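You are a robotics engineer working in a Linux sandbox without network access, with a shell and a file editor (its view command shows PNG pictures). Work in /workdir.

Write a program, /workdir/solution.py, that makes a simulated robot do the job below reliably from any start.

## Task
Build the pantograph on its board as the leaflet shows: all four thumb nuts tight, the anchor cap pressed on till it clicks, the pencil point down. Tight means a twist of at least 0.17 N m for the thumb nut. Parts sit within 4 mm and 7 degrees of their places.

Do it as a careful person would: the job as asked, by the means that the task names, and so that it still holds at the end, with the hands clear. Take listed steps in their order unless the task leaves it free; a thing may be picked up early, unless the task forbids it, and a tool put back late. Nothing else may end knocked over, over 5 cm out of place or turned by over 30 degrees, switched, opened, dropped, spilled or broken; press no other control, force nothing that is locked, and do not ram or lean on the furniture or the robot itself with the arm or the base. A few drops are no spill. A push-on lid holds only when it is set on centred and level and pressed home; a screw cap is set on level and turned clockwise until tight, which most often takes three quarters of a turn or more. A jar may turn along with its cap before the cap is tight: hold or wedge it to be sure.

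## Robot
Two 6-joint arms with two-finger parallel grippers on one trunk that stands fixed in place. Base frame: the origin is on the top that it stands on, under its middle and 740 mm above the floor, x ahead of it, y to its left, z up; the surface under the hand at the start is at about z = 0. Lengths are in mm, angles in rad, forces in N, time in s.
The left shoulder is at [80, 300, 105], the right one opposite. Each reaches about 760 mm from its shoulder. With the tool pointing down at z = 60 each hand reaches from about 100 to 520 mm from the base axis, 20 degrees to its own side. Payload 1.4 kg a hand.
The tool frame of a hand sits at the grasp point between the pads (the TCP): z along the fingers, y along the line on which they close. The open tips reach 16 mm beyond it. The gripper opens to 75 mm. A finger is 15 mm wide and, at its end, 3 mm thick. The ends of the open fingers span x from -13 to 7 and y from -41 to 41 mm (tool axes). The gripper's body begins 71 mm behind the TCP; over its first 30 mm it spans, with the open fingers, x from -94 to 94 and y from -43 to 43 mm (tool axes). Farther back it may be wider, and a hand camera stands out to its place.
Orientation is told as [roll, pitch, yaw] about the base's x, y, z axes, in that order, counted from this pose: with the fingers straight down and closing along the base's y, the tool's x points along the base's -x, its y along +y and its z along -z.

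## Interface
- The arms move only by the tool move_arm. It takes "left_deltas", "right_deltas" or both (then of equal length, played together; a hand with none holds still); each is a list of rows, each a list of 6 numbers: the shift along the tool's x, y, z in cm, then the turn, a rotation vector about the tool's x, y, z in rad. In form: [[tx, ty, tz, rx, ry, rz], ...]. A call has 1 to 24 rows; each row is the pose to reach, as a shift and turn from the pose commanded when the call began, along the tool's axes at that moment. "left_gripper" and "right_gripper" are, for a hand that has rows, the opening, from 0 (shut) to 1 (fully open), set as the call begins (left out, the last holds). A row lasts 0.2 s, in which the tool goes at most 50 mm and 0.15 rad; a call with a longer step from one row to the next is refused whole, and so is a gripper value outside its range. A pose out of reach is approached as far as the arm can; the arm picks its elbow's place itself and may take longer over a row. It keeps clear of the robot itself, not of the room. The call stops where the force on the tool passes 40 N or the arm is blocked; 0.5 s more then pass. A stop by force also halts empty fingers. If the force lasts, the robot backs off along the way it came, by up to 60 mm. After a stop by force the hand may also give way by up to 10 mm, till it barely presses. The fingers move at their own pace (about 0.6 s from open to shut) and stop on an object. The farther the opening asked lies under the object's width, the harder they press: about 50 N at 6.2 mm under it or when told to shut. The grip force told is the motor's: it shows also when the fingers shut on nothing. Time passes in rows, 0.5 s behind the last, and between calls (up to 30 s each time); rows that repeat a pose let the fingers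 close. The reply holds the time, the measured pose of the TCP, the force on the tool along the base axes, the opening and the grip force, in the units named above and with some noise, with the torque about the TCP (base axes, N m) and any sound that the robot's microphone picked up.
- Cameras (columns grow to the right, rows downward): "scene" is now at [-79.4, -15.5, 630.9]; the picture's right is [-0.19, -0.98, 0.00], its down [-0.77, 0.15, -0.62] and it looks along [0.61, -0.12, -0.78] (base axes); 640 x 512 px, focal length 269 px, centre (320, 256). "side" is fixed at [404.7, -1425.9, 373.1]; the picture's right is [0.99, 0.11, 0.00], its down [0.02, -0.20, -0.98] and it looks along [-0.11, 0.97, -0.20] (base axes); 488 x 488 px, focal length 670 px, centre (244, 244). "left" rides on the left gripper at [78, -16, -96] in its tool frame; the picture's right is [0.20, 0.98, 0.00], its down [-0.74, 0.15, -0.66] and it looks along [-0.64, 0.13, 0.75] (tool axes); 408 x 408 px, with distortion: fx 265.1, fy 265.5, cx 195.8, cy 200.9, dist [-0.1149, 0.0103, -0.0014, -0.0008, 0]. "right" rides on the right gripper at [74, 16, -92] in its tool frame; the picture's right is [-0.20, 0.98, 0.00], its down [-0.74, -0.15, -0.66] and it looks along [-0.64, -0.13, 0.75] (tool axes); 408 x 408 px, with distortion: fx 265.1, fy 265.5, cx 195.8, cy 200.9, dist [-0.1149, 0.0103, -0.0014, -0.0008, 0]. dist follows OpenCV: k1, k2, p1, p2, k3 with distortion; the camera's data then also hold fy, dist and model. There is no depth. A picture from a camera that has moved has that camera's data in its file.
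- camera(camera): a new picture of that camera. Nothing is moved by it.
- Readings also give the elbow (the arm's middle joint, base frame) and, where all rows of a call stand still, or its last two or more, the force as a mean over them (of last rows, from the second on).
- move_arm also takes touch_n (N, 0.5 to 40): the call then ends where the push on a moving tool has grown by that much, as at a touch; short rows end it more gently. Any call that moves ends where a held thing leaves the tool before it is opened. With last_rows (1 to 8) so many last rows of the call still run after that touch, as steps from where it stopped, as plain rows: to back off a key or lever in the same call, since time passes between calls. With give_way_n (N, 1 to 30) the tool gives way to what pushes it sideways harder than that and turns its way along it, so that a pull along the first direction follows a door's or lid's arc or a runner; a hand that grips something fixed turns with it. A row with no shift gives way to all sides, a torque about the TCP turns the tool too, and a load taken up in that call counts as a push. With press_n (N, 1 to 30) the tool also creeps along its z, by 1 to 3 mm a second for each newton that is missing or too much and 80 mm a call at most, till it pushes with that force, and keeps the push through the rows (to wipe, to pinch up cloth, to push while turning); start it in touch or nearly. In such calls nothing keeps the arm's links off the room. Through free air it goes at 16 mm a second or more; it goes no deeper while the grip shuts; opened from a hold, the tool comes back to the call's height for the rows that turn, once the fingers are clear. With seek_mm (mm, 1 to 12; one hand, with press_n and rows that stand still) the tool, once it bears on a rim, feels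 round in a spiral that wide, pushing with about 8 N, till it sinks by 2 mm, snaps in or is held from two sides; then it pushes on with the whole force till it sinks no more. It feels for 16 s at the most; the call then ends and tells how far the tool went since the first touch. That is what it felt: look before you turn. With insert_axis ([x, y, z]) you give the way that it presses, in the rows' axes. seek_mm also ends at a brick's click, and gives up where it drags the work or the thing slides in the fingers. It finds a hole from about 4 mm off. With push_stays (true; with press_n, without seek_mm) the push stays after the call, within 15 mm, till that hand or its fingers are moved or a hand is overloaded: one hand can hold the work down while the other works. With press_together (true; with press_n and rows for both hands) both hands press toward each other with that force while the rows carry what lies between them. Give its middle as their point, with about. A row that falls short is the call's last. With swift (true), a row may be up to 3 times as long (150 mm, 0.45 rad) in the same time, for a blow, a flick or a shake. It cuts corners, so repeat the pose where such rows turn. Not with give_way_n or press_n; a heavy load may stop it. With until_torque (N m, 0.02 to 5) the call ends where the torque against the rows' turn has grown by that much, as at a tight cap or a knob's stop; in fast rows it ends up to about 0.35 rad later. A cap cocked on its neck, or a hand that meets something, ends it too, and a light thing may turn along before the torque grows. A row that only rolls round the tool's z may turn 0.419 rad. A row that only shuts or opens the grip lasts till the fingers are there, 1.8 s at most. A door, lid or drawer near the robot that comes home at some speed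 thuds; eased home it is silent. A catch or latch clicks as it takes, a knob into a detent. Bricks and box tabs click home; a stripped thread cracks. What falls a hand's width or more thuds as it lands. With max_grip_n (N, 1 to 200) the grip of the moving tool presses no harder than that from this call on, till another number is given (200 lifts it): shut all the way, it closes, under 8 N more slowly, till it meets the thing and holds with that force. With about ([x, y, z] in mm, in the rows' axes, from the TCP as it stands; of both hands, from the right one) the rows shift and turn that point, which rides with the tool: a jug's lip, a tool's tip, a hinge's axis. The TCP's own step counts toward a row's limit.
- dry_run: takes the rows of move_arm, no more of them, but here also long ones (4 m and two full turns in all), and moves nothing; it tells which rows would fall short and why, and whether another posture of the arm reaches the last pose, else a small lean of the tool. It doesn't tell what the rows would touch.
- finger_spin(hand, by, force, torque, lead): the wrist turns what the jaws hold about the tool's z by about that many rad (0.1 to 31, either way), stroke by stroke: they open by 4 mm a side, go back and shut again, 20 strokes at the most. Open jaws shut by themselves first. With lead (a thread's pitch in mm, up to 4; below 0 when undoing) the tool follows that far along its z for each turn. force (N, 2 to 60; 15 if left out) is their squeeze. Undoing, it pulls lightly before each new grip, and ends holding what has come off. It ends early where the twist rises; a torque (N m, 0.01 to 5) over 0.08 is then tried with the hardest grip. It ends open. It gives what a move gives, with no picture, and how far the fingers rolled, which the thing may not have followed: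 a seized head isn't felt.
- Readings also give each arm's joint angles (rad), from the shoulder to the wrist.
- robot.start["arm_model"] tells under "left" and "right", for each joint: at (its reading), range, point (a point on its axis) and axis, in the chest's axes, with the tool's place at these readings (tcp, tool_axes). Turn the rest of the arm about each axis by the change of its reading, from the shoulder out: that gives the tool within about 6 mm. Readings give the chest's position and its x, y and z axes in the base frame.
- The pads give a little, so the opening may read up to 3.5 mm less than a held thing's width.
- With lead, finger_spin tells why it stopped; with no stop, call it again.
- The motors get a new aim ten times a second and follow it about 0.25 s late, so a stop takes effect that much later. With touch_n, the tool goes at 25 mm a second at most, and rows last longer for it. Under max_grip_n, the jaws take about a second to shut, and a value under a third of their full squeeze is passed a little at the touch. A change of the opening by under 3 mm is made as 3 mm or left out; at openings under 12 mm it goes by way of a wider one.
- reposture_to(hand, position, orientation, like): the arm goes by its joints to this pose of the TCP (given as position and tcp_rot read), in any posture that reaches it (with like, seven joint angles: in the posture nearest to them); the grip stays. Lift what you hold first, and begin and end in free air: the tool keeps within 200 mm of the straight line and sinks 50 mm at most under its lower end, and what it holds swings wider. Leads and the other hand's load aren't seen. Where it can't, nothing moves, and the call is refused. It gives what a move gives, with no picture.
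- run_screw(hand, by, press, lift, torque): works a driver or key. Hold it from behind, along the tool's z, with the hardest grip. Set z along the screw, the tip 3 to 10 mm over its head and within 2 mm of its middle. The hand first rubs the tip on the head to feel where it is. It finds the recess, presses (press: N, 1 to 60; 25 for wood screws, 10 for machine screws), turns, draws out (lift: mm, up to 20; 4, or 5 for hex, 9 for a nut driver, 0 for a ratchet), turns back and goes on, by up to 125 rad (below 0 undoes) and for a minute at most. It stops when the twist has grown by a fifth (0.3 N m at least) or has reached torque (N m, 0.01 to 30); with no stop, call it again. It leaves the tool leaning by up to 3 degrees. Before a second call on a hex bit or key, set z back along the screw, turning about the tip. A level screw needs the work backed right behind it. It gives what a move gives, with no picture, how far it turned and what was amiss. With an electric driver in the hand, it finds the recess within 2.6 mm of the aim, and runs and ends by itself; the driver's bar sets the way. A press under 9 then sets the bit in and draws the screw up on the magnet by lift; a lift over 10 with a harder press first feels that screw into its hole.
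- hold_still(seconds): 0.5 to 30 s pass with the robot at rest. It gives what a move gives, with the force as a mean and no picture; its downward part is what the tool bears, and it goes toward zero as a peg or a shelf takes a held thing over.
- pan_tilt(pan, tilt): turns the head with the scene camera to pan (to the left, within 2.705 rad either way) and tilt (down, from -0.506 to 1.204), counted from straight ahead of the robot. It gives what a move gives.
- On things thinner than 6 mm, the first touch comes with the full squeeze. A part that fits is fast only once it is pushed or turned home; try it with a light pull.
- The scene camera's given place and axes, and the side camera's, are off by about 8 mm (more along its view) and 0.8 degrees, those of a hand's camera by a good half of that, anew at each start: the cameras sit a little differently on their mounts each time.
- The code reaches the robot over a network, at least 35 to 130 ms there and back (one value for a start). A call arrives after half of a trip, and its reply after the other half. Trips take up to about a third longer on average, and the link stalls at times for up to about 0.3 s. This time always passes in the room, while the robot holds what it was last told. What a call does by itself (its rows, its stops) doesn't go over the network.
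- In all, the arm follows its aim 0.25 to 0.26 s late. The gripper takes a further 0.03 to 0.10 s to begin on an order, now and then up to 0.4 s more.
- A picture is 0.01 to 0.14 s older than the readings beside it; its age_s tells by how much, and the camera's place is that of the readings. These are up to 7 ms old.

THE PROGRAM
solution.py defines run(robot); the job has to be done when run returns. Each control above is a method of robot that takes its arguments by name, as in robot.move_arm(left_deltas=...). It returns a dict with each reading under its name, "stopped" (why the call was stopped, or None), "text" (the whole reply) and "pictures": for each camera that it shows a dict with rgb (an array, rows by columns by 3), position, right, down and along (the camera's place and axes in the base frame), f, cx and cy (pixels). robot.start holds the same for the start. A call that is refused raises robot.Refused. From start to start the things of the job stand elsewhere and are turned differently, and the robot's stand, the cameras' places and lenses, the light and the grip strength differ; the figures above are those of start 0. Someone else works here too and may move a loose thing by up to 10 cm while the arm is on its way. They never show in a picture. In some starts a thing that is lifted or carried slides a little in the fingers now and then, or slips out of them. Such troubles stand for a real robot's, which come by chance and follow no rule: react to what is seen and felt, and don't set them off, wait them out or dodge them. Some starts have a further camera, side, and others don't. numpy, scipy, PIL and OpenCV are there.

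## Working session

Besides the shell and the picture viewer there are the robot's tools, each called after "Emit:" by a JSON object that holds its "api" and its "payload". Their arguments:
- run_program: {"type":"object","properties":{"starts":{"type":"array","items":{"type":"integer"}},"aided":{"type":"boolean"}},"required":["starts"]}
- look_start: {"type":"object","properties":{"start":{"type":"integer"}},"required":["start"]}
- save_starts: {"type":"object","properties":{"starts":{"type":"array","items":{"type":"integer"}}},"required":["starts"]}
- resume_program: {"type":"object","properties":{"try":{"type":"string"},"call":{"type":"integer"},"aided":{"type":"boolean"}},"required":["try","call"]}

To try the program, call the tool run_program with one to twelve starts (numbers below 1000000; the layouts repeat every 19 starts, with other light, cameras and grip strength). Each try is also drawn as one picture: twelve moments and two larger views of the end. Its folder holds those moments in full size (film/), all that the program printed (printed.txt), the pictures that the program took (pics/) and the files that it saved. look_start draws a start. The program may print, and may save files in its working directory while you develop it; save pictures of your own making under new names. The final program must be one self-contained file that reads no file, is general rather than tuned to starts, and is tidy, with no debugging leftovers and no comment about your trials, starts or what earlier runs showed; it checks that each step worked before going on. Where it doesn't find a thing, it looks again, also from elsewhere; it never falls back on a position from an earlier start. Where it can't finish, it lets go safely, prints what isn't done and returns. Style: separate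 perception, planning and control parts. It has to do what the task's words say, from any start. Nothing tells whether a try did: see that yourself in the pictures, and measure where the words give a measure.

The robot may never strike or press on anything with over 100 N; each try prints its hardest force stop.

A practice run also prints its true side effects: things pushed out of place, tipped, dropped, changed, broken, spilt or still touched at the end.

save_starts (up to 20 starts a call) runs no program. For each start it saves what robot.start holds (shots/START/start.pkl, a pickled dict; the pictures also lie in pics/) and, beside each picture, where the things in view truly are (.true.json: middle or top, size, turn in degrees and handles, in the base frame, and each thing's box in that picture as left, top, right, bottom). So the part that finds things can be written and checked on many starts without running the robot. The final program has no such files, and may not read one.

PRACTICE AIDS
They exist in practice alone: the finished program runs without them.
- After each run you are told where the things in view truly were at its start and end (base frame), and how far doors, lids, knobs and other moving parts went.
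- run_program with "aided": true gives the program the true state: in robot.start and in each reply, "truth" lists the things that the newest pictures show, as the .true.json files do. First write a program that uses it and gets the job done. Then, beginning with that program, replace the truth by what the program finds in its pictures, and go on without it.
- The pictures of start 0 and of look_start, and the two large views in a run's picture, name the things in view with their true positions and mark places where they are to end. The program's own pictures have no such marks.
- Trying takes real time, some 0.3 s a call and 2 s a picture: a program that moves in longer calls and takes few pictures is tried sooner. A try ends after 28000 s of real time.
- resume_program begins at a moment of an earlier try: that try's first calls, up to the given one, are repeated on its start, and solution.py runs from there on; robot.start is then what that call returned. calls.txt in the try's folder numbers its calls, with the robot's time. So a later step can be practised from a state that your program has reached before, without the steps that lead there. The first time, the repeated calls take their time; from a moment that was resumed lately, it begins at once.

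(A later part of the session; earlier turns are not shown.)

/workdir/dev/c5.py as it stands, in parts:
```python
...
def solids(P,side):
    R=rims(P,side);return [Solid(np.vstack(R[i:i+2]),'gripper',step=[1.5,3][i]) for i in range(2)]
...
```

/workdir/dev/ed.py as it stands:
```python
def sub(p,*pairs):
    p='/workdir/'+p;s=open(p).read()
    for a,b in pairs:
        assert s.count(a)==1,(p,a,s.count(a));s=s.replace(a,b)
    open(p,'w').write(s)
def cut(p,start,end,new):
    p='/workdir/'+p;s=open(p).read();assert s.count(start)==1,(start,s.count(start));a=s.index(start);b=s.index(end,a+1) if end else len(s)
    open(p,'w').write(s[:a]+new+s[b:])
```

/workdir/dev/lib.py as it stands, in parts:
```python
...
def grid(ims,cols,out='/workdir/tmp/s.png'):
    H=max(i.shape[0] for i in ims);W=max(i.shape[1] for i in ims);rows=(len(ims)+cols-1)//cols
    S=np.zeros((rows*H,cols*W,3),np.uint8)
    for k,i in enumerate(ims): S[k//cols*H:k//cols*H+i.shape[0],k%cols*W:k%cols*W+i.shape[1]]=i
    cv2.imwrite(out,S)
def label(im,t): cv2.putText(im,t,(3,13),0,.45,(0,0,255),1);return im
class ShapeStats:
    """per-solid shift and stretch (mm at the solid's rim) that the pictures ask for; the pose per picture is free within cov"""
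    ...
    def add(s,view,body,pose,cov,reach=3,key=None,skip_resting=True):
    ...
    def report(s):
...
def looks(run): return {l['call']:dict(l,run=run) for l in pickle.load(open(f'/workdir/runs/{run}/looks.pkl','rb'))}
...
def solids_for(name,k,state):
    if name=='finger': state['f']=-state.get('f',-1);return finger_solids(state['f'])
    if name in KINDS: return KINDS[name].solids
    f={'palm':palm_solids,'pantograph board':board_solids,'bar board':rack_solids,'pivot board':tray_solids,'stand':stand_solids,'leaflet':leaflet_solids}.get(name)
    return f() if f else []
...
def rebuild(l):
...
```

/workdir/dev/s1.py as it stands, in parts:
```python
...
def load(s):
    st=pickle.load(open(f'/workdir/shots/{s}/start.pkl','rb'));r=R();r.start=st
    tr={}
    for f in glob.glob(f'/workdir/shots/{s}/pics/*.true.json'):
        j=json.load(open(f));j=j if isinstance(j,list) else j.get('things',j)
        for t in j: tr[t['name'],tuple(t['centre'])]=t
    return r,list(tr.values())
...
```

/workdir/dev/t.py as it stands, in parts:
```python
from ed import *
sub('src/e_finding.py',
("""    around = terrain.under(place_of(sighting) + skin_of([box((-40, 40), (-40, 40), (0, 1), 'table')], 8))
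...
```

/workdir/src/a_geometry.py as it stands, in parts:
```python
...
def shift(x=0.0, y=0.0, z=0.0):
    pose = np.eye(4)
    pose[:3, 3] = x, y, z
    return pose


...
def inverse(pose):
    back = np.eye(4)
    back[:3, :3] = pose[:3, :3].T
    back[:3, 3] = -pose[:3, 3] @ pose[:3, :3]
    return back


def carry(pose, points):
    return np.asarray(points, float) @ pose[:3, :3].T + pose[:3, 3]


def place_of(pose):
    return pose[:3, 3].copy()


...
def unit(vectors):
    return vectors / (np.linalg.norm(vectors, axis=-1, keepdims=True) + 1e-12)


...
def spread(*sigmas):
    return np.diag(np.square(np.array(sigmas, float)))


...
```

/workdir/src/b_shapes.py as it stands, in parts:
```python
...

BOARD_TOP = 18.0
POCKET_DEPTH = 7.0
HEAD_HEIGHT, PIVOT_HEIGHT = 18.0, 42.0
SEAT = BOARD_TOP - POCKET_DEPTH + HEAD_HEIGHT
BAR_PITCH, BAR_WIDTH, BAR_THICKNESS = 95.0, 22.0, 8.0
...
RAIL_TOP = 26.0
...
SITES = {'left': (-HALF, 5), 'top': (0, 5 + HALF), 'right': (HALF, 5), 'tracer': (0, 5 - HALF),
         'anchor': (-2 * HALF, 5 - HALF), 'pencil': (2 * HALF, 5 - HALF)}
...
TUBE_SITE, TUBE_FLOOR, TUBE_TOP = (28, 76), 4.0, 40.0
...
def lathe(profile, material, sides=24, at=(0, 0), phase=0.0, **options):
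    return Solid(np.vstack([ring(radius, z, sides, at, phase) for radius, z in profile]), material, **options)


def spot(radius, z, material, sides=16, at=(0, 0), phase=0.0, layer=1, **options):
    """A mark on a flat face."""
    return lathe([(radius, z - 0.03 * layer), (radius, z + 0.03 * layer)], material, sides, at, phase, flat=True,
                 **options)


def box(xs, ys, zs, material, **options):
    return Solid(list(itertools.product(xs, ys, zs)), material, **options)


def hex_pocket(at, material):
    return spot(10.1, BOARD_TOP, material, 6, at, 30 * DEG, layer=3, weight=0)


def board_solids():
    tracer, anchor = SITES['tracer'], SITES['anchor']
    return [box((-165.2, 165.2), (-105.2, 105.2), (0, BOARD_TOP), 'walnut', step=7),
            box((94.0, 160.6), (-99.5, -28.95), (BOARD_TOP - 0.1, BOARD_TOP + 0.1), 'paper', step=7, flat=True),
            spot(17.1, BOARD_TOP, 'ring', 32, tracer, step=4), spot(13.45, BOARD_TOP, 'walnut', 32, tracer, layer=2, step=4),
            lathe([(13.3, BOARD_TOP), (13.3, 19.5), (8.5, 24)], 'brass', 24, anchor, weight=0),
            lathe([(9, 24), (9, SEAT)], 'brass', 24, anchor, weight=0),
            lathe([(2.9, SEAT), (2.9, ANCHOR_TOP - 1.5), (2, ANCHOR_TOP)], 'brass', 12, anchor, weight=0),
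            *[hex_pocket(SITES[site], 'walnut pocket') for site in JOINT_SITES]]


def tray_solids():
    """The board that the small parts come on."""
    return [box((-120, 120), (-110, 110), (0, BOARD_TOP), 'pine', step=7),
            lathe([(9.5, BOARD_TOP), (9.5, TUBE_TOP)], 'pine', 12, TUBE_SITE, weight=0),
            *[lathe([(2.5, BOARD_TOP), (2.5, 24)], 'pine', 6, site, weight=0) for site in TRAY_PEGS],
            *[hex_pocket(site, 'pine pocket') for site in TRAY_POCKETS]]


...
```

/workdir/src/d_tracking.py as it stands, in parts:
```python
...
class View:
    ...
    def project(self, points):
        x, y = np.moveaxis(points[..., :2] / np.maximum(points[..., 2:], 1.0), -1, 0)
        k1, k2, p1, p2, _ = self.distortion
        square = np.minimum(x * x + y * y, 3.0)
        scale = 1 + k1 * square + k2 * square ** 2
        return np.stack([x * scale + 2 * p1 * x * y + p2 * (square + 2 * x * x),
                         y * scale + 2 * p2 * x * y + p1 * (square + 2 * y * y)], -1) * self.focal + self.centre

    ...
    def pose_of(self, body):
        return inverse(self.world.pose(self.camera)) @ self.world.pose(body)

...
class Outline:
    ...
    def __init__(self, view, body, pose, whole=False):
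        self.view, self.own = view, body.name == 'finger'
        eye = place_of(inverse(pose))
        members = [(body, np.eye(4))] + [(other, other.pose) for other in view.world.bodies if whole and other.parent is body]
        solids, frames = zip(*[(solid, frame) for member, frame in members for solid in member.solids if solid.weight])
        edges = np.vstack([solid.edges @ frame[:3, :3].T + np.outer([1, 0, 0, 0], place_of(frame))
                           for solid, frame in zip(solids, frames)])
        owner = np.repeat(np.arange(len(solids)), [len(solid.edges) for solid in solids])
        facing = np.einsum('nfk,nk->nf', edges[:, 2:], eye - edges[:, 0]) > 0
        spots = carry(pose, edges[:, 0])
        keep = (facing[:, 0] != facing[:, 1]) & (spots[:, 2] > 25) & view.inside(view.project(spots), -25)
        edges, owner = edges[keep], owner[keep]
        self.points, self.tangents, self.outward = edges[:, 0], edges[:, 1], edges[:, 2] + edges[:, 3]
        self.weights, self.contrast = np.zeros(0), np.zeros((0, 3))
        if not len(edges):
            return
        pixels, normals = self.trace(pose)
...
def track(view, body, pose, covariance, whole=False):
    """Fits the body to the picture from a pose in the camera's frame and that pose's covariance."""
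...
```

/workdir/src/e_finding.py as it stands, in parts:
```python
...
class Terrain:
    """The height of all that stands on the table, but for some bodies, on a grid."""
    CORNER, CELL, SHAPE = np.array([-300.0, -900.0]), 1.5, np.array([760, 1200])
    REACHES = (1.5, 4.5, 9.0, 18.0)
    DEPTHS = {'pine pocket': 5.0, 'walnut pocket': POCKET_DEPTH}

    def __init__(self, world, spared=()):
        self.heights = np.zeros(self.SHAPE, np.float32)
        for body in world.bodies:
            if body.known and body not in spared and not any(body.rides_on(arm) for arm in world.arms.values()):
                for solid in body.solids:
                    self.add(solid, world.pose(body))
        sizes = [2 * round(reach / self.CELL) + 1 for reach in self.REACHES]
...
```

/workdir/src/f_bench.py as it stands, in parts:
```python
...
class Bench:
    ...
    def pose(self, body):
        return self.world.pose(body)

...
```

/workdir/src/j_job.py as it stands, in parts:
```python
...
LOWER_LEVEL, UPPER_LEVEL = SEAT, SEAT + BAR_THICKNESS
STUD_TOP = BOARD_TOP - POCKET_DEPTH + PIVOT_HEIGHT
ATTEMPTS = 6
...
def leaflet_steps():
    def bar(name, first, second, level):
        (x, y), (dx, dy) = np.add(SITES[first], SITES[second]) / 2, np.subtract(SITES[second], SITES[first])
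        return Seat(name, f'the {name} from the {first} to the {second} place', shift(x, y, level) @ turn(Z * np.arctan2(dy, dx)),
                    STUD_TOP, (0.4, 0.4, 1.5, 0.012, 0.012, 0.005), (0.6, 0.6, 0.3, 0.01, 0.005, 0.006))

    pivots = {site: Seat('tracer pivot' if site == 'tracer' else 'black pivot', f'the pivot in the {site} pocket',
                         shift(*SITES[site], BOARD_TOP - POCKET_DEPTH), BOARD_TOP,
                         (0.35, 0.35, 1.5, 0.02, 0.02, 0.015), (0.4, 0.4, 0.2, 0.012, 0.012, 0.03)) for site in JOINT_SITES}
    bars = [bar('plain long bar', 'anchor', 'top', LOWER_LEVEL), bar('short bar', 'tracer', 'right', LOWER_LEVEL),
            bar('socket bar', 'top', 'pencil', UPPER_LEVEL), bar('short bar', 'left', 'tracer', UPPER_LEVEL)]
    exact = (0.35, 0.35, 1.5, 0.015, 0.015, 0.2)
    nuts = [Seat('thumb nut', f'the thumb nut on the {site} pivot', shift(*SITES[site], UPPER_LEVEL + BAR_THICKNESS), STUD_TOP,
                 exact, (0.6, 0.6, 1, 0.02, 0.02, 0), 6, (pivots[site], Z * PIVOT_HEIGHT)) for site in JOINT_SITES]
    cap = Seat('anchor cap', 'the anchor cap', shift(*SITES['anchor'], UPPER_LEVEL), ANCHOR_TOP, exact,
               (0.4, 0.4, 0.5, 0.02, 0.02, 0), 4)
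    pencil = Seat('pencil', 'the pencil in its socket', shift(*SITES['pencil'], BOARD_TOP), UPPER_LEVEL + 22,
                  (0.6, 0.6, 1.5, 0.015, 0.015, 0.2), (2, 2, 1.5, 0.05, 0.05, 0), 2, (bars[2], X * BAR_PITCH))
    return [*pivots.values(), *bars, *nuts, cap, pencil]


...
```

```bash
cd /workdir; python - <<'E'
import json,glob
f=sorted(glob.glob('/workdir/shots/12/**/*true.json',recursive=True))
j=json.load(open([x for x in f if 'scene' in x][0]))
j=j if isinstance(j,list) else j.get('things',j)
for t in j: print({k:v for k,v in t.items() if k!='box'})
E
cd dev; python - <<'E'
from ed import *
sub('src/b_shapes.py',
("""BOARD_TOP = 18.0
POCKET_DEPTH = 7.0
""","""BOARD_TOP, POCKET_FLOOR = 20.0, 11.0
PINE_TOP = 18.0
"""),
("SEAT = BOARD_TOP - POCKET_DEPTH + HEAD_HEIGHT","SEAT = POCKET_FLOOR + HEAD_HEIGHT"),
("""def hex_pocket(at, material):
    return spot(10.1, BOARD_TOP, material""","""def hex_pocket(at, top, material):
    return spot(10.1, top, material"""),
("hex_pocket(SITES[site], 'walnut pocket')","hex_pocket(SITES[site], BOARD_TOP, 'walnut pocket')"),
("lathe([(13.3, BOARD_TOP), (13.3, 19.5), (8.5, 24)], 'brass', 24, anchor, weight=0),\n            lathe([(9, 24), (9, SEAT)]","lathe([(13.3, BOARD_TOP), (13.3, 21.5), (8.5, 25)], 'brass', 24, anchor, weight=0),\n            lathe([(9, 25), (9, SEAT)]"),
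("""(0, BOARD_TOP), 'pine', step=7),
            lathe([(9.5, BOARD_TOP), (9.5, TUBE_TOP)]""","""(0, PINE_TOP), 'pine', step=7),
            lathe([(9.5, PINE_TOP), (9.5, TUBE_TOP)]"""),
("lathe([(2.5, BOARD_TOP), (2.5, 24)]","lathe([(2.5, PINE_TOP), (2.5, 24)]"),
("hex_pocket(site, 'pine pocket')","hex_pocket(site, PINE_TOP, 'pine pocket')"),
("""(0, BOARD_TOP), 'pine', step=7),
            *[box((x - 4, x + 4), (-100, 100), (BOARD_TOP, RAIL_TOP)""","""(0, PINE_TOP), 'pine', step=7),
            *[box((x - 4, x + 4), (-100, 100), (PINE_TOP, RAIL_TOP)"""))
sub('src/e_finding.py',("'walnut pocket': POCKET_DEPTH}","'walnut pocket': BOARD_TOP - POCKET_FLOOR}"))
sub('src/j_job.py',("STUD_TOP = BOARD_TOP - POCKET_DEPTH + PIVOT_HEIGHT","STUD_TOP = POCKET_FLOOR + PIVOT_HEIGHT"),("shift(*SITES[site], BOARD_TOP - POCKET_DEPTH), BOARD_TOP,","shift(*SITES[site], POCKET_FLOOR), BOARD_TOP,"))
E
cat > p1.py <<'E'
exec(open('lib.py').read())
# zoomed views of the anchor and pockets with the model drawn after a refit of the board
ims=[]
for a in sys.argv[1:]:
    run,c,site=a.split(':');l=looks(run.replace('_','_start'))[int(c)];W,v=rebuild(l);B=[b for b in W.bodies if b.name=='pantograph board'][0]
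    P=v.pose_of(B)@shift(0,0,-2 if run<'033' else 0);f=track(v,B,P,spread(1,1,1,.003,.003,.003));P=f.pose
    c0=v.project(carry(P,[*SITES[site],28 if site=='anchor' else 20]));s=8;h=32
    im=(255*(((v.image-10)/255).clip(0,1))**.7).astype(np.uint8)[...,::-1]
    M=np.array([[s,0,s*(h-c0[0])],[0,s,s*(h-c0[1])]]);im=cv2.warpAffine(im,M,(2*h*s,)*2,flags=cv2.INTER_CUBIC)
    eye=place_of(inverse(P))
    for so in B.solids[4:]:
        fc=np.einsum('nfk,nk->nf',so.edges[:,2:],eye-so.edges[:,0])>0
        for p in v.project(carry(P,so.edges[fc[:,0]!=fc[:,1],0])): cv2.circle(im,tuple((M@np.r_[p,1]).round().astype(int).tolist()),1,(0,255,0),-1)
    ims.append(label(im[::-1,::-1].copy(),'%s q%.2f d%.0f'%(a,f.quality,np.linalg.norm(carry(P,[*SITES[site],20])))))
grid(ims,min(3,len(ims)))
E
python - <<'E'
exec(open('lib.py').read())
for run in ('032_start0','032_start3'):
  L=looks(run)
  for site in ('anchor','left'):
    out=[]
    for c,l in L.items():
        if not l['hand'] or c>420: continue
        B=[p for n,p,_ in l['bodies'] if n=='pantograph board'][0];C=l['bodies'][l['cam']][1];p=carry(inverse(C)@B,[*SITES[site],25])
        if p[2]>0 and np.abs(p[:2]/p[2]).max()<.65 and p[2]<190: out.append((c,int(np.linalg.norm(p)),int(np.degrees(np.arcsin(-(C[:3,:3]@unit(p))[2])))))
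    print(run,site,out[:30])
E
```

```text
{'name': 'pantograph board', 'centre': [346.0, -67.0, 23.0], 'size': [330.0, 210.0, 46.0], 'yaw': -90.0, 'tilt': 0, 'foot_top_z': [0.0, 46.0]}
{'name': 'pivot', 'centre': [356.0, -306.0, 34.0], 'size': [16.0, 18.0, 42.0], 'yaw': -94.0, 'tilt': 0, 'foot_top_z': [13.0, 55.0]}
{'name': 'pivot', 'centre': [280.0, -520.0, 21.0], 'size': [16.0, 18.0, 42.0], 'yaw': -69.0, 'tilt': 0, 'foot_top_z': [0.0, 42.0]}
{'name': 'pivot', 'centre': [348.0, -418.0, 34.0], 'size': [16.0, 18.0, 42.0], 'yaw': -94.0, 'tilt': 0, 'foot_top_z': [13.0, 55.0]}
{'name': 'tracer pivot', 'centre': [345.0, -474.0, 34.0], 'size': [16.0, 18.0, 42.0], 'yaw': -94.0, 'tilt': 0, 'foot_top_z': [13.0, 55.0]}
{'name': 'plain long bar', 'centre': [427.0, 270.0, 30.0], 'size': [212.0, 22.0, 8.0], 'yaw': -80.0, 'tilt': 0, 'foot_top_z': [26.0, 34.0]}
{'name': 'socket bar', 'centre': [372.0, 261.0, 37.0], 'size': [212.0, 22.0, 22.0], 'yaw': -80.0, 'tilt': 0, 'foot_top_z': [26.0, 48.0]}
{'name': 'short bar', 'centre': [317.0, 251.0, 30.0], 'size': [117.0, 22.0, 8.0], 'yaw': -80.0, 'tilt': 0, 'foot_top_z': [26.0, 34.0]}
{'name': 'short bar', 'centre': [262.0, 242.0, 30.0], 'size': [117.0, 22.0, 8.0], 'yaw': -80.0, 'tilt': 0, 'foot_top_z': [26.0, 34.0]}
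{'name': 'thick pencil', 'centre': [419.0, -423.0, 44.0], 'size': [11.0, 11.0, 80.0], 'yaw': -94.0, 'tilt': 1, 'foot_top_z': [4.0, 84.0]}
{'name': 'thumb nut', 'centre': [233.0, -303.0, 12.0], 'size': [25.0, 25.0, 14.0], 'yaw': -92.0, 'tilt': 90, 'foot_top_z': [-5.0, 28.0]}
{'name': 'thumb nut', 'centre': [457.0, -513.0, 11.0], 'size': [25.0, 25.0, 14.0], 'yaw': -68.0, 'tilt': 54, 'foot_top_z': [-6.0, 28.0]}
{'name': 'thumb nut', 'centre': [250.0, -414.0, 25.0], 'size': [25.0, 25.0, 14.0], 'yaw': 46.0, 'tilt': 0, 'foot_top_z': [18.0, 32.0]}
{'name': 'thumb nut', 'centre': [296.0, -475.0, 25.0], 'size': [25.0, 25.0, 14.0], 'yaw': -70.0, 'tilt': 0, 'foot_top_z': [18.0, 32.0]}
{'name': 'anchor cap', 'centre': [394.0, -347.0, 27.0], 'size': [18.0, 18.0, 18.0], 'yaw': 99.0, 'tilt': 0, 'foot_top_z': [18.0, 36.0]}
{'name': 'bar board', 'centre': [344.0, 256.0, 13.0], 'size': [240.0, 220.0, 26.0], 'yaw': -80.0, 'tilt': 0, 'foot_top_z': [0.0, 26.0]}
032_start0 anchor [(43, 210, 50), (45, 191, 44), (48, 192, 44), (50, 192, 44), (52, 192, 44), (54, 185, 42), (57, 204, 48)]
032_start0 left [(43, 185, 60), (45, 161, 55), (48, 161, 56), (50, 161, 56), (52, 162, 56), (54, 153, 55), (57, 176, 60), (76, 208, 54), (82, 179, 49), (86, 181, 48), (89, 180, 48), (91, 180, 48), (93, 180, 48), (98, 193, 53), (192, 172, 56), (194, 154, 52), (196, 153, 52), (198, 148, 50), (200, 140, 47), (202, 136, 45), (204, 134, 44), (207, 157, 50), (274, 204, 50), (278, 205, 50), (281, 206, 51), (283, 206, 51), (285, 206, 51), (287, 202, 49), (289, 191, 47), (291, 190, 47)]
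032_start3 anchor [(314, 207, 37), (316, 206, 37), (353, 208, 51), (355, 207, 51), (359, 207, 51), (361, 207, 51), (363, 204, 50), (368, 199, 68), (373, 204, 44), (379, 168, 58), (382, 201, 44), (389, 165, 58), (392, 202, 44), (399, 164, 57), (402, 201, 44), (409, 166, 57), (412, 199, 44), (420, 164, 57)]
032_start3 left [(17, 212, 76), (51, 184, 78), (53, 156, 76), (55, 155, 76), (57, 155, 76), (59, 144, 78), (62, 171, 83), (161, 206, 61), (163, 180, 56), (165, 179, 56), (167, 179, 56), (172, 186, 58), (196, 176, 65), (198, 164, 62), (200, 163, 61), (202, 164, 62), (204, 157, 62), (206, 148, 59), (208, 142, 58), (210, 140, 58), (213, 165, 63), (307, 189, 49), (310, 189, 49), (312, 182, 48), (314, 175, 46), (316, 174, 45), (351, 186, 74), (353, 171, 73), (355, 170, 73), (359, 170, 73)]
```

```bash
cd /workdir/dev; python p1.py 032_0:54:anchor 032_3:314:anchor 032_3:389:anchor 032_0:45:left 032_3:53:left 032_3:17:left && echo ok
```

```text
ok
```

View /workdir/tmp/s.png

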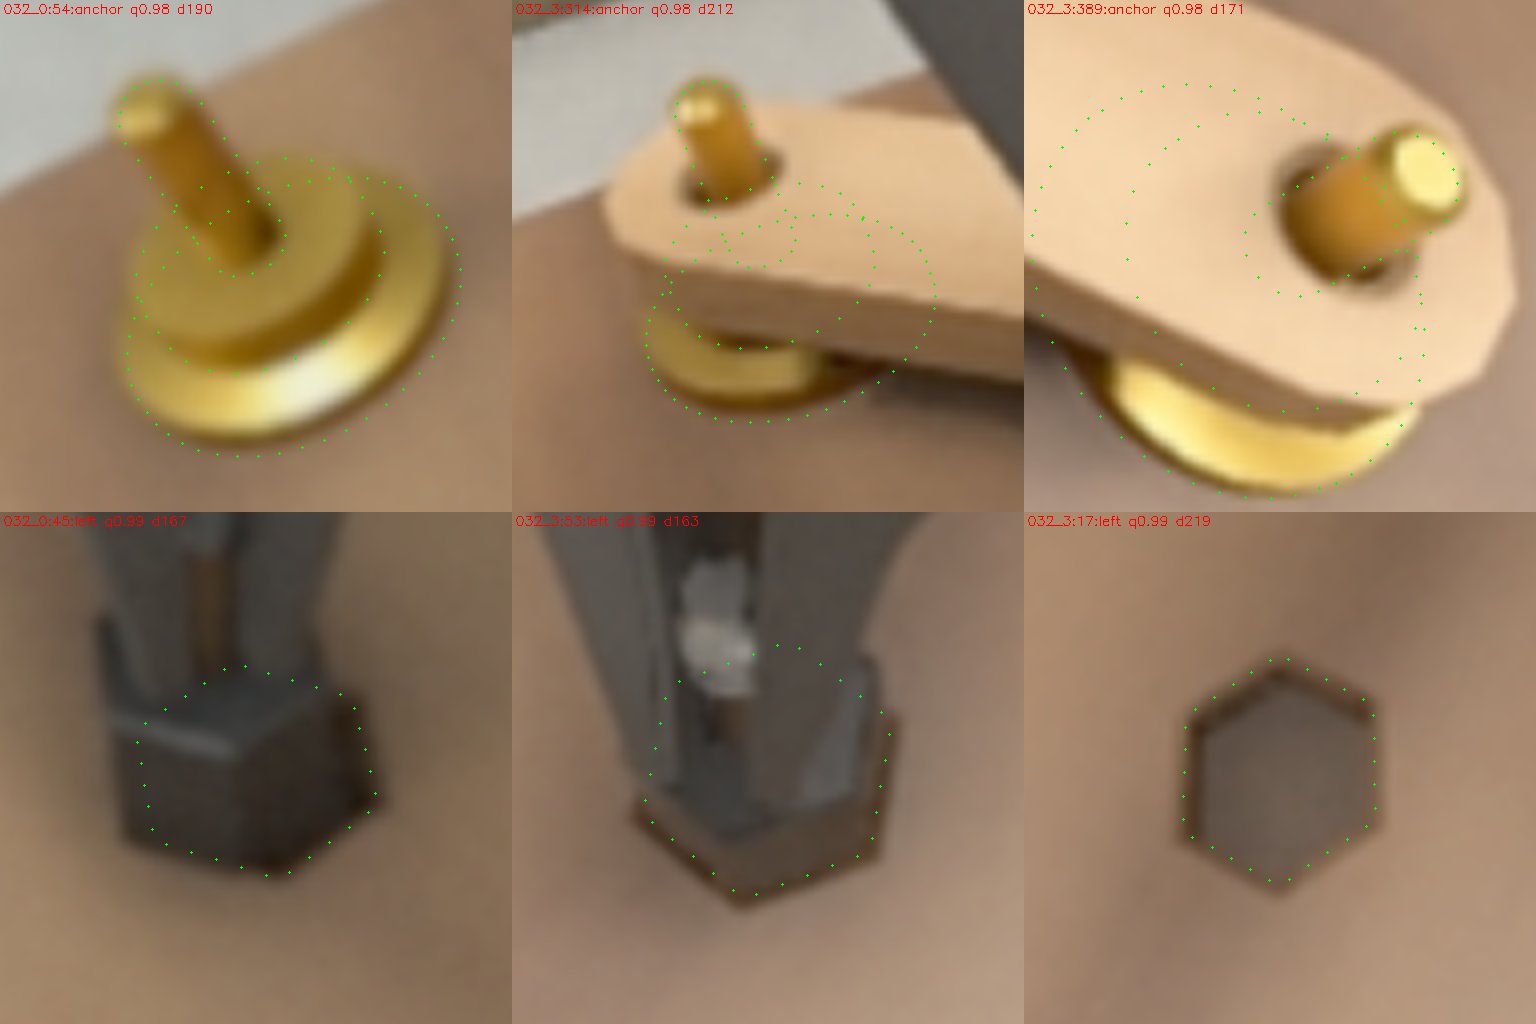

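```bash
cd /workdir/dev; cat > p2.py <<'E'
exec(open('lib.py').read())
S=ShapeStats()
for run in sys.argv[1:]:
    run=run.replace('_','_start');L=looks(run)
    for c,l in list(L.items())[::3]:
        if not l['hand'] or c>700: continue
        W,v=rebuild(l);B=[b for b in W.bodies if b.name=='pantograph board'][0]
        if np.linalg.norm(place_of(v.pose_of(B)))>300: continue
        for so in B.solids[4:]: so.weight=0
        dz=-2 if run<'033' else 0
        B.pose=B.pose@shift(0,0,dz)
        for b in W.bodies:
            if b.parent is B and b.known: b.pose=shift(0,0,-dz)@b.pose
        f=track(v,B,v.pose_of(B),spread(.5,.5,.5,.002,.002,.002))
        if f.quality<.85 or f.support<60: continue
        for so in B.solids[4:]: so.weight=1
        S.add(v,B,f.pose,spread(1,1,1,.004,.004,.004))
S.report()
E
python p2.py 032_0 032_3 032_5 032_12 032_1
```

```text
pantograph board 116 pictures
   0 walnut [ 0.  0. 10.] n 5759 shift [-0.01  0.1  -0.17] grow [ 0.14  0.11 -0.17] mad 0.08
   1 paper [127.3 -64.2  20. ] n 1599 shift [-0.01  0.03  0.  ] grow [-0.04 -0.03  0.  ] mad 0.11
   2 ring [  0.  -62.2  20. ] n 2141 shift [ 0.06 -0.01  0.  ] grow [-0.05 -0.04  0.  ] mad 0.10
   3 walnut [  0.  -62.2  20. ] n 2002 shift [ 0.04 -0.05  0.  ] grow [0.05 0.03 0.  ] mad 0.11
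   4 brass [-134.4  -62.2   22.5] n 309 shift [-0.31 -0.04  0.5 ] grow [-0.16 -0.24 -0.53] mad 0.35
   5 brass [-134.4  -62.2   27. ] n 96 shift [-0.4   0.09 -0.11] grow [ 0.05  0.27 -0.11] mad 0.29
   6 brass [-134.4  -62.2   37.5] n 463 shift [-0.18 -0.14  0.61] grow [ 0.02 -0.11 -0.28] mad 0.26
   7 walnut pocket [-67.2   5.   20. ] n 244 shift [-0.28 -0.26  0.  ] grow [0.6  0.38 0.  ] mad 0.25
   8 walnut pocket [ 0.  72.2 20. ] n 242 shift [ 0.09 -0.5   0.  ] grow [ 0.02 -0.15  0.  ] mad 0.36
   9 walnut pocket [67.2  5.  20. ] n 418 shift [-0.02 -0.13  0.  ] grow [0.42 0.55 0.  ] mad 0.46
   10 walnut pocket [  0.  -62.2  20. ] n 1331 shift [-0.1  -0.23  0.  ] grow [0.59 0.65 0.  ] mad 0.53
```

```bash
cd /workdir/dev; python - <<'E'
from ed import *
sub('src/b_shapes.py',("spot(10.1, top,","spot(10.6, top,"),("lathe([(13.3, BOARD_TOP), (13.3, 21.5), (8.5, 25)]","lathe([(12.8, BOARD_TOP), (12.8, 22), (9, 25)]"))
E
grep -n "DONE\|SETBACK\|PLAN" ../runs/032_start17/log.txt | cut -c1-230 | sed 's/  */ /g' | head -40; cat n6.py
```

```text
34: 64.3 c26 PLAN black pivot cost 2.7 take 0.7 direct 2.7 right final grip [ 0. 0. 36.] lean -0 q [-0.04 0.75 -0.42 -0.32 -0.02 -1.14] [ 0.73 0.87 -0.67 -0.18 -0.01 -1.77]
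65: 101.7 c59 DONE the pivot in the left pocket 0
72: 117.0 c65 PLAN black pivot cost 2.5 take 0.8 direct 2.5 right final grip [ 1.25 0. 36.59] lean 6 q [-0.34 0.24 0.31 -0.51 0.08 -1.3 ] [ 0.75 0.82 -0.58 -0.26 -0.11 1.89]
93: 167.2 c94 DONE the pivot in the top pocket 0
100: 184.3 c101 PLAN black pivot cost 0.9 take 0.4 direct 0.9 right final grip [ 0. 0. 36.] lean -0 q [ 0.26 -0.08 0.69 -0.6 -0.02 -0.05] [ 0.56 0.69 -0.38 -0.31 -0.01 -0.27]
129: 221.2 c133 DONE the pivot in the right pocket 0
136: 233.4 c138 PLAN tracer pivot cost 0.8 take 0.3 direct 0.8 right final grip [ 0. 0. 36.] lean -0 q [-0.31 0.41 0.06 -0.46 -0.03 0.06] [ 0.83 0.66 -0.33 -0.32 -0.01 -0.02]
160: 265.8 c165 DONE the pivot in the tracer pocket 0
169: 288.4 c174 PLAN plain long bar cost 2.4 take 1.1 direct 2.4 left final grip [-1.93 0. 14.97] lean -10 q [ 0.07 0.45 0.02 -0.47 -0.18 -1.39] [-0.64 0.61 -0.23 -0.52 -0.05 -0.18]
206: 333.8 c214 DONE the plain long bar from the anchor to the top place 0
213: 344.7 c219 PLAN short bar cost 2.3 take 1.3 direct 2.3 left final grip [-16.93 0. 14.97] lean -10 q [-0.03 -0.18 0.73 -0.58 -0.18 -1.28] [-0.85 0.72 -0.44 -0.43 -0.01 0.03]
245: 386.2 c253 DONE the short bar from the tracer to the right place 0
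254: 402.2 c260 PLAN socket bar cost 10.4 take 2.2 direct inf left relay grip [18. 0. 17.5] lean -0 q [-0.1 0.32 0.21 -0.49 -0.01 -1.21] [-1.3 0.33 0.28 -0.59 -0.02 -0.31]
270: 423.6 c275 SETBACK the socket bar from the top to the pencil place the left arm was stopped: stopped in row 5 (left hand): the held thing left the tool; the commanded pose is now the measured one
291: 475.1 c298 PLAN socket bar cost 11.3 take 3.2 direct inf left relay grip [55. 0. 17.5] lean -0 q [-0.5 0.38 0.15 -0.5 -0.02 -1.07] [-1.32 0.46 0.1 -0.54 -0.03 -0.28]
313: 537.2 c327 PLAN socket bar cost 3.1 take 2.7 direct 3.1 right final grip [55. 0. 17.5] lean -0 q [ 1.32 0.31 0.31 -0.62 -0.02 0.29] [ 0.59 0.46 -0.05 -0.41 -0.02 0.22]
353: 580.8 c369 DONE the socket bar from the top to the pencil place 1
361: 599.7 c376 PLAN short bar cost 1.3 take 0.6 direct 1.3 left final grip [ 0. 0. 14.] lean -0 q [-0.13 0.11 0.48 -0.56 -0.02 -1.2 ] [-0.64 0.6 -0.24 -0.33 -0.02 1.38]
392: 638.8 c410 DONE the short bar from the left to the tracer place 0
400: 660.3 c418 PLAN thumb nut cost 5.8 take 1.1 direct 5.8 right final grip [-3.71 0. 20.23] lean -18 q [ 0.04 0.1 0.49 -0.89 0.01 0.09] [ 0.8 0.79 -0.63 -0.38 0.21 0.76]
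459: 735.1 c484 SETBACK the thumb nut on the left pivot the thumb nut could not be lined up
468: 768.6 c501 PLAN thumb nut cost 16.0 take 3.6 direct inf right relay grip [ 8.9 0. 17.66] lean 54 q [ 1.09 -0.29 0.99 -1.26 0.28 0.44] [ 0.85 0.39 0.49 -0.41 0.43 -0.71]
487: 831.2 c535 PLAN thumb nut cost 24.9 take 2.9 direct inf left relay grip [-9.53 0. -1.43] lean -120 q [-1.43 0.54 -0.05 -0.74 -0.48 -1.04] [-1.24 0.02 0.69 -1.19 -0.18 -0.32]
494: 885.3 c558 SETBACK the thumb nut on the left pivot the grip has missed
501: 919.2 c569 PLAN thumb nut cost 7.3 take 2.7 direct 7.3 right final grip [-3.71 0. 20.23] lean -18 q [ 0.19 0.19 0.39 -0.78 0.21 0.8 ] [ 0.81 0.78 -0.62 -0.38 0.21 0.76]
556:1001.7 c637 SETBACK the thumb nut on the left pivot the thumb nut is not in its place
575:1042.7 c656 PLAN thumb nut cost 28.8 take 6.6 direct inf left relay grip [-8.9 0. -2.46] lean -126 q [-0.42 0.77 -0.41 -0.18 -0.41 1.05] [-1.29 -0.21 0.87 -1.1 -0.15 -0.28]
582:1059.7 c669 SETBACK the thumb nut on the left pivot the grip has missed
589:1082.5 c678 PLAN thumb nut cost 8.7 take 3.2 direct 8.7 right final grip [-3.71 0. 20.23] lean -18 q [-0.59 0.03 0.64 -0.82 -0.29 -0.97] [ 0.81 0.73 -0.53 -0.5 0.06 0.24]
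653:1176.9 c752 SETBACK the thumb nut on the left pivot the thumb nut is not in its place
660:1189.1 c758 SETBACK the thumb nut on the left pivot no way to take the thumb nut to its place
exec(open('lib.py').read())
run=sys.argv[1].replace('_','_start');t0,t1=map(float,sys.argv[2:4]);st=sys.argv[4]
b=load_state(f'/workdir/runs/{run}/state{st}.pkl');M=pickle.load(open(f'/workdir/runs/{run}/moves.pkl','rb'))
for t,h,q0,aim0,chunk,q1,F in M:
    if t0<=t<=t1:
        m=b.world.arms[h];T=m.tool(q1);A=m.tool(chunk[-1]);
        print('%.1f'%t,len(chunk),'tip',carry(T,(0,0,16)).round(1),'tilt %.1f'%(tilt_of(T@DOWN)/DEG),'aim-q',((chunk[-1]-q1)*1e3).round(),'q6 %.2f'%q1[5])
```

```bash
cd /workdir/dev; ./lg 032_17 670 770 'zzz' 200 | head -60; ls ../runs/032_start17/*.pkl | tr '\n' ' ' | sed 's#../runs/032_start17/##g'; python n6.py 032_17 675 715 410
```

```text
 673.8 c429 look 429 r: pivot_board 41 q0.93 d0.4/1; board 22 q0.91 d0.7/2; thumb_nut 51 q0.71 d0.3/8
 673.8 c429 before grip true-est [ 0.2 -0.5] low 18.0/17.8 tilt 0/0
 676.1 c431 gripped 22.4 50.4
 676.1 c431 in hand [ 0.02 0.65 -0.73 11.91 5.97 -1.33]
 678.0 c433 look 433 r: pivot_board 51 q0.96 d0.3/1; board 26 q0.96 d0.6/1; thumb_nut 30 q0.87 d0.9/8
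 678.0 c433 grip check [-0.64 -0.02 0.18 -1.35 -7.91 3.75] true-est [ 0.8 -0.6] low 32.0/32.3 tilt 1/1
 684.3 c436 look 436 r: board 54 q0.95 d0.6/1; bar_board 68 q0.96 d0.8/2; plain_long_bar 80 q0.96 d0.1/2; socket_bar 17 q0.72 d0.3/2; short_bar 46 q0.85 d0.8/4; thumb_nut 30 q0.97 d0.9/16
 684.3 c436 grip check [-0.56 -0.03 0.25 -3.71 6.93 10.01] true-est [-0.1 2. ] low 72.0/71.9 tilt 1/1
 686.7 c438 look 438 r: board 54 q0.93 d0.4/1; bar_board 65 q0.96 d0.0/0; plain_long_bar 73 q0.92 d0.3/1; socket_bar 9 q0.90 d0.2/2; short_bar 46 q0.77 d0.7/4
 686.7 c438 line up [-0.29 1.28 7.07 1.4 -0.18 -0.08]
 688.3 c439 line up [-0.28 1.08 7.03 -0.77 -3.58 -0.09]
 689.9 c440 line up [-0.28 1.17 7.01 -1.62 -3.51 -0.09]
 691.2 c442 look 442 r: board 50 q0.92 d0.4/1; bar_board 73 q0.96 d0.4/1; plain_long_bar 74 q0.96 d0.3/0; socket_bar 16 q0.76 d0.3/2; short_bar 41 q0.81 d0.2/1
 691.2 c442 line up [-0.44 1.13 7.12 1.27 -5.35 -0.1 ]
 692.8 c443 line up [-0.35 1.04 7.14 -1.77 -5.21 -0.1 ]
 694.2 c444 line up [-0.06 0.92 7.04 2. -4.74 -0.09]
 695.6 c446 look 446 r: board 49 q0.76 d0.3/0; bar_board 41 q0.90 d0.2/0; plain_long_bar 76 q0.96 d0.1/1; !socket_bar 15 q0.49 d0.4/1; short_bar 39 q0.78 d0.3/1
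 695.6 c446 line up [-0.14 1.06 7.29 -0.78 -4.19 -0.1 ]
 697.2 c447 line up [ 0.05 0.89 7.14 1.83 -2.58 -0.09]
 698.6 c448 line up [ 0.13 1.01 7.17 -1.8 -3.54 -0.1 ]
 699.9 c450 look 450 r: board 42 q0.88 d1.7/3; bar_board 35 q0.97 d0.5/1; plain_long_bar 83 q0.94 d0.1/1; !socket_bar 16 q0.18 d0.2/2; short_bar 33 q0.79 d1.4/8
 699.9 c450 line up [ 0.21 0.07 7.98 -6.08 -3.72 -0.14]
 701.5 c451 line up [ 0.67 -0.19 7.76 -2.78 2.01 -0.1 ]
 702.9 c452 line up [ 0.64 0.13 7.58 -4.8 2.49 -0.1 ]
 704.3 c454 look 454 r: board 37 q0.95 d0.9/1; bar_board 38 q0.97 d0.2/1; plain_long_bar 86 q0.92 d0.4/1; socket_bar 21 q0.68 d1.5/5; short_bar 35 q0.80 d1.2/5
 704.3 c454 line up [ 0.4 0.04 7.38 1.01 -4.68 -0.1 ]
 705.9 c455 line up [ 0.45 0.01 7.22 -1.03 -4.87 -0.1 ]
 707.0 c456 line up [ 0.77 0.33 7.42 -6.07 0.28 -0.1 ]
 708.4 c458 look 458 r: board 37 q0.92 d0.4/1; bar_board 37 q0.96 d0.3/1; plain_long_bar 87 q0.95 d0.3/1; socket_bar 21 q0.68 d1.2/4; short_bar 37 q0.76 d0.5/1
 708.4 c458 line up [ 0.51 0.41 7.38 -6.83 -0.06 -0.11]
 710.0 c459 line up [ 0.54 0.46 6.93 -2.44 -1.08 -0.08]
 711.1 c460 line up [ 0.51 0.99 6.93 -8.25 2.41 -0.09]
 712.5 c462 look 462 r: board 37 q0.95 d1.0/2; bar_board 38 q0.95 d0.2/0; plain_long_bar 84 q0.91 d0.8/1; socket_bar 18 q0.89 d0.9/2; short_bar 38 q0.77 d0.3/3
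 712.5 c462 line up [ 0.52 0.32 6.77 0.48 -5.92 -0.08]
 714.0 c463 line up [ 0.56 0.6 6.67 -1.89 -2.88 -0.08]
 715.2 c464 line up [ 0.76 0.93 5.81 -6.07 1.8 -0.05]
 716.6 c466 look 466 r: board 37 q0.95 d0.7/1; bar_board 38 q0.95 d0.2/1; !plain_long_bar 83 q0.47 d1.1/3; socket_bar 18 q0.84 d0.3/2; short_bar 39 q0.70 d0.2/2
 716.6 c466 line up [ 0.73 0.46 5.66 -2.09 -3.3 -0.05]
 718.1 c467 line up [ 1.32 1.04 4.13 -8.25 1.06 -0.01]
 719.4 c468 line up [ 0.78 0.77 5.05 -12.52 6.08 -0.03]
 720.8 c470 look 470 r: board 33 q0.96 d0.7/1; bar_board 40 q0.91 d0.2/0; !plain_long_bar 86 q0.34 d1.0/7; socket_bar 18 q0.79 d0.3/2; short_bar 39 q0.70 d0.1/2
 720.8 c470 line up [ 0.96 0.48 5.16 -3.95 -1.62 -0.04]
 722.2 c471 line up [ 1.21 0.48 4.51 -7.21 -0.12 -0.02]
 723.3 c472 line up [ 1.14 0.69 4.37 -6.62 2.59 -0.01]
 724.5 c474 look 474 r: board 34 q0.93 d0.4/0; bar_board 40 q0.91 d0.3/0; !plain_long_bar 92 q0.05 d0.1/0; !socket_bar 24 q0.44 d0.9/3; short_bar 40 q0.65 d0.3/2
 724.5 c474 line up [ 1.1 0.72 3.53 -8.73 2.61 0.01]
 725.9 c475 line up [ 0.99 1.34 3.45 -10.17 6.44 0.01]
 727.2 c476 line up [ 0.94 1.04 3.3 -5.64 0.78 0.02]
 728.4 c478 look 478 r: board 35 q0.91 d0.5/1; bar_board 41 q0.91 d0.2/0; !plain_long_bar 91 q0.09 d0.1/1; !socket_bar 22 q0.17 d0.6/2; short_bar 41 q0.60 d0.1/3
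 728.4 c478 line up [ 1.56 0.88 2.2 -10.89 7.94 0.05]
 730.0 c479 line up [ 1.54 0.79 2.07 -5.03 2.2 0.05]
 731.2 c480 line up [ 1.62 0.76 2.38 -7.72 2.77 0.04]
 732.3 c482 look 482 r: board 35 q0.96 d0.4/1; bar_board 39 q0.90 d0.2/0; !plain_long_bar 89 q0.06 d0.1/1; socket_bar 24 q0.56 d0.7/3; short_bar 40 q0.59 d0.3/2
 732.3 c482 line up [ 1.17 0.91 4.06 -10.54 4.83 -0.01]
 733.9 c483 line up [ 0.89 0.6 3.8 -0.57 -2.88 0. ]
 735.1 c484 SETBACK the thumb nut on the left pivot the thumb nut could not be lined up
 741.3 c487 look 487 r: board 36 q0.94 d2.3/5; thumb_nut 29 q0.90 d0.5/11
 741.3 c487 grip check [-0. -0. 0.42 0.19 9.43 -0.01] true-est [1. 0.8] low 39.0/39.5 tilt 3/4
 756.6 c495 set down true-est [2.3 0.7] low 39.0/34.7 tilt 3/4
 762.5 c499 look 499 r: board 45 q0.98 d0.9/2
looks.pkl moves.pkl state133.pkl state165.pkl state214.pkl state22.pkl state253.pkl state316.pkl state369.pkl state410.pkl state531.pkl state59.pkl state762.pkl state94.pkl 675.1 2 tip [ 377.8 -295.6   22.2] tilt 18.4 aim-q [ 2. -0.  0.  6. -2. -0.] q6 0.12
676.1 2 tip [ 377.8 -295.7   22.2] tilt 18.4 aim-q [ 3. -0.  0.  6. -2. -0.] q6 0.12
678.0 7 tip [ 374.9 -295.8   36.8] tilt 17.3 aim-q [ -1. -12.  -7.  -0.   2.   1.] q6 0.12
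680.3 5 tip [ 372.1 -295.8   45.3] tilt 16.4 aim-q [-0. -8. -4. -4. -0. -0.] q6 0.12
684.3 17 tip [388.   48.   75.1] tilt 17.6 aim-q [  0.   6. -21.   1.  -5.   3.] q6 0.75
686.7 8 tip [389.6  50.   54. ] tilt 17.9 aim-q [  2.   0. -26.  19.   0.   1.] q6 0.74
688.3 4 tip [390.  50.  54.] tilt 18.0 aim-q [  0.  -6. -17.  12.   2.  -9.] q6 0.67
689.9 4 tip [390.2  49.9  54. ] tilt 18.0 aim-q [ -1.  -5. -18.  13.   4. -10.] q6 0.61
691.2 4 tip [390.2  50.1  54.1] tilt 17.8 aim-q [  2. -10.  -8.   5.  -3.  -7.] q6 0.53
692.8 4 tip [390.3  50.1  54. ] tilt 17.9 aim-q [ -0.  -7. -14.  12.   3.  -8.] q6 0.49
694.2 4 tip [390.4  50.1  54.1] tilt 17.7 aim-q [  2. -11.  -8.   6.  -3.  -7.] q6 0.42
695.6 4 tip [390.6  49.8  54. ] tilt 17.8 aim-q [  0.  -7. -14.  11.   2.  -7.] q6 0.38
697.2 4 tip [390.7  49.9  54.1] tilt 17.7 aim-q [  1. -10.  -9.   6.  -1.  -7.] q6 0.30
698.6 4 tip [390.9  49.5  54. ] tilt 17.8 aim-q [  1.  -9. -12.   9.  -0.  -7.] q6 0.26
699.9 4 tip [390.9  49.7  54. ] tilt 17.9 aim-q [  1. -10. -10.   7.  -6. -10.] q6 0.18
701.5 4 tip [390.6  49.9  54. ] tilt 17.9 aim-q [ -2. -11. -10.  10.  -3.  -7.] q6 0.10
702.9 4 tip [390.8  49.6  54. ] tilt 18.0 aim-q [ -1. -11.  -9.   8.  -3.  -4.] q6 0.04
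704.3 4 tip [391.1  49.7  53.9] tilt 17.5 aim-q [  0.  -2. -26.  24.  -1.   0.] q6 0.04
705.9 4 tip [391.2  49.6  54.2] tilt 17.6 aim-q [  1. -13.  -4.   5.  -4.  -4.] q6 0.03
707.0 3 tip [390.7  49.4  54. ] tilt 18.0 aim-q [ -1.  12. -23.  18.   5.  16.] q6 0.01
708.4 4 tip [390.9  49.3  53.9] tilt 18.0 aim-q [  1.  12. -51.  43.  -4.  -0.] q6 0.01
710.0 4 tip [390.9  49.5  54.1] tilt 17.8 aim-q [  1.   7. -41.  36.  -3.  -0.] q6 0.01
711.1 3 tip [391.6  48.2  54.4] tilt 18.2 aim-q [  3.  12. -20.  15.   3.  14.] q6 -0.00
712.5 4 tip [391.6  49.1  54.7] tilt 17.6 aim-q [  0.  -1. -23.  21.  -3.  -3.] q6 -0.00
714.0 3 tip [391.5  48.7  55. ] tilt 17.8 aim-q [  0.   7. -12.   9.   1.   2.] q6 -0.00
```

```bash
cd /workdir/dev; cat > p3.py <<'E'
exec(open('lib.py').read())
np.set_printoptions(precision=1)
run=sys.argv[1].replace('_','_start');t0,t1=map(float,sys.argv[2:4])
M=pickle.load(open(f'/workdir/runs/{run}/moves.pkl','rb'))
for t,h,q0,aim0,chunk,q1,F in M:
    if t0<=t<=t1:
        print('%.1f'%t,h,'q0',(q0*1e3).round(),'dq',((q1-q0)*1e3).round(),'F',F)
        if len(sys.argv)>4: print(((chunk-q0)*1e3).round()[-8:])
E
python p3.py 032_17 684 692 v; python p3.py 032_17 692 722
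```

```text
684.3 right q0 [  26.   81.  418. -772.   26.  116.] dq [  777.   732. -1199.   529.   183.   632.] F [-1.2 -1.6 -1.2 -0.   0.  -0. ]
[[  582.   566.  -922.   426.   153.   505.]
 [  641.   623. -1014.   466.   166.   553.]
 [  700.   679. -1107.   507.   180.   601.]
 [  750.   729. -1187.   533.   189.   632.]
 [  774.   753. -1227.   544.   193.   646.]
 [  782.   761. -1241.   547.   193.   649.]
 [  782.   761. -1241.   547.   193.   649.]
 [  777.   738. -1220.   530.   178.   635.]]
686.7 right q0 [ 803.  813. -781. -243.  209.  749.] dq [   0.  -17.  116. -107.    1.   -4.] F [ 1.7  0.7  0.5  0.  -0.1  0. ]
[[   2.  -27.   34.  -41.    0.   -6.]
 [   4.  -30.   49.  -55.    0.  -12.]
 [   6.  -33.   64.  -70.    1.  -16.]
 [   6.  -35.   79.  -85.    1.  -16.]
 [   7.  -38.   94. -100.    1.  -16.]
 [   7.  -40.  105. -104.    1.  -17.]
 [   7.  -40.  105. -104.    1.  -17.]
 [   2.  -17.   90.  -87.    1.   -3.]]
688.3 right q0 [ 804.  796. -666. -350.  209.  745.] dq [ -0.  -9.  17. -23. -14. -73.] F [ 4.7  3.7  0.8 -0.   0.  -0. ]
[[  0. -32.   0. -26. -25. -84.]
 [  0. -37.   0. -28. -26. -96.]
 [  0. -37.   0. -28. -26. -96.]
 [  0. -15.   0. -11. -11. -82.]]
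689.9 right q0 [ 803.  787. -649. -372.  196.  671.] dq [  1. -10.  18. -20. -14. -59.] F [ 3.6  3.1  0.7 -0.  -0.   0.1]
[[  0. -32.   0. -24. -24. -73.]
 [  0. -37.   0. -25. -25. -83.]
 [  0. -37.   0. -25. -25. -83.]
 [  0. -15.   0.  -8. -10. -69.]]
691.2 right q0 [ 804.  777. -631. -393.  181.  612.] dq [  3.  -4.   8. -15. -22. -81.] F [ 6.2  5.8  3.3 -0.   0.   0.1]
[[   8.  -32.    0.  -25.  -37.  -88.]
 [   9.  -37.    0.  -27.  -41. -101.]
 [   9.  -37.    0.  -27.  -41. -101.]
 [   4.  -15.    0.  -10.  -26.  -87.]]
692.8 right q0 [ 807.  773. -623. -407.  159.  531.] dq [  0.  -8.  14. -15.  -9. -40.] F [ 2.2  1.7 -0.3 -0.  -0.1  0. ]
694.2 right q0 [ 807.  765. -609. -423.  150.  492.] dq [  3.  -5.   8. -12. -24. -73.] F [ 6.8  5.8  3.4 -0.   0.   0.1]
695.6 right q0 [ 810.  761. -601. -435.  126.  419.] dq [ -0.  -7.  14. -14. -10. -41.] F [ 2.   2.9 -0.1  0.  -0.   0. ]
697.2 right q0 [ 810.  753. -587. -449.  116.  378.] dq [  3.  -5.   9. -12. -27. -77.] F [ 5.4  6.1  3.1 -0.   0.   0.1]
698.6 right q0 [ 813.  748. -578. -461.   89.  301.] dq [ -1.  -6.  12. -12. -11. -46.] F [ 6.8  6.8  3.3 -0.   0.   0.1]
699.9 right q0 [ 812.  742. -566. -473.   78.  256.] dq [  2.  -5.  10. -12. -24. -75.] F [ 5.8  4.7  3.3 -0.   0.   0.1]
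701.5 right q0 [ 815.  737. -557. -485.   54.  180.] dq [  6.  -6.  10. -11. -33. -82.] F [ 4.8  4.6  1.2 -0.   0.   0.1]
702.9 right q0 [ 821.  731. -546. -495.   22.   99.] dq [  1.  -5.   9.  -8. -18. -60.] F [ 5.9  5.5  1.2 -0.   0.   0. ]
704.3 right q0 [ 821.  726. -537. -503.    4.   39.] dq [ -0.  14. -25.  20.  -0.   0.] F [-2.  -2.4 -3.3  0.  -0.1  0. ]
705.9 right q0 [ 821.  740. -562. -483.    3.   39.] dq [ -1.  -3.   4.  -3.  -2. -13.] F [ 5.2  5.1  3.1 -0.   0.   0. ]
707.0 right q0 [ 820.  737. -559. -486.    1.   26.] dq [  1. -12.  23. -18.  -5. -16.] F [ 4.1  5.6  2.6 -0.   0.1 -0. ]
708.4 right q0 [ 821.  725. -536. -503.   -4.   10.] dq [-0.  0. -0. -0.  0.  0.] F [-2.7 -3.1 -3.4  0.  -0.1  0. ]
710.0 right q0 [ 821.  725. -536. -504.   -4.   11.] dq [ 1.  5. -9.  7. -2.  0.] F [-1.2 -2.6 -2.3  0.  -0.   0. ]
711.1 right q0 [ 822.  730. -545. -496.   -6.   11.] dq [ -3. -12.  20. -15.  -3. -14.] F [-0.1 -0.3  0.2 -0.  -0.1 -0. ]
712.5 right q0 [ 819.  718. -525. -511.   -8.   -3.] dq [  2.  19. -35.  27.  -1.   2.] F [ 0.6  0.2 -2.   0.  -0.   0. ]
714.0 right q0 [ 821.  737. -560. -484.   -9.   -1.] dq [-0. -7. 12. -9. -1. -2.] F [ 1.2  2.6  1.4  0.  -0.   0. ]
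715.2 right q0 [ 820.  730. -548. -493.  -10.   -3.] dq [  0. -12.  19. -15.  -1.  -3.] F [ 3.1  3.7  1.9 -0.  -0.  -0. ]
716.6 right q0 [ 820.  718. -529. -507.  -11.   -6.] dq [  1.  10. -18.  15.   0.  -0.] F [ 0.6  0.  -0.9  0.  -0.   0. ]
718.1 right q0 [ 821.  728. -548. -492.  -11.   -6.] dq [ -1. -18.  26. -19.   1.  -2.] F [ 1.1  0.9  1.   0.  -0.  -0. ]
719.4 right q0 [ 820.  710. -522. -511.  -10.   -8.] dq [  1.  -4.  11. -12. -10. -30.] F [ 5.1  4.7  2.7 -0.   0.1  0.1]
720.8 right q0 [ 821.  706. -510. -523.  -20.  -37.] dq [  1.  16. -29.  24.  -1.   1.] F [ 1.   0.7 -1.2  0.   0.   0. ]
```

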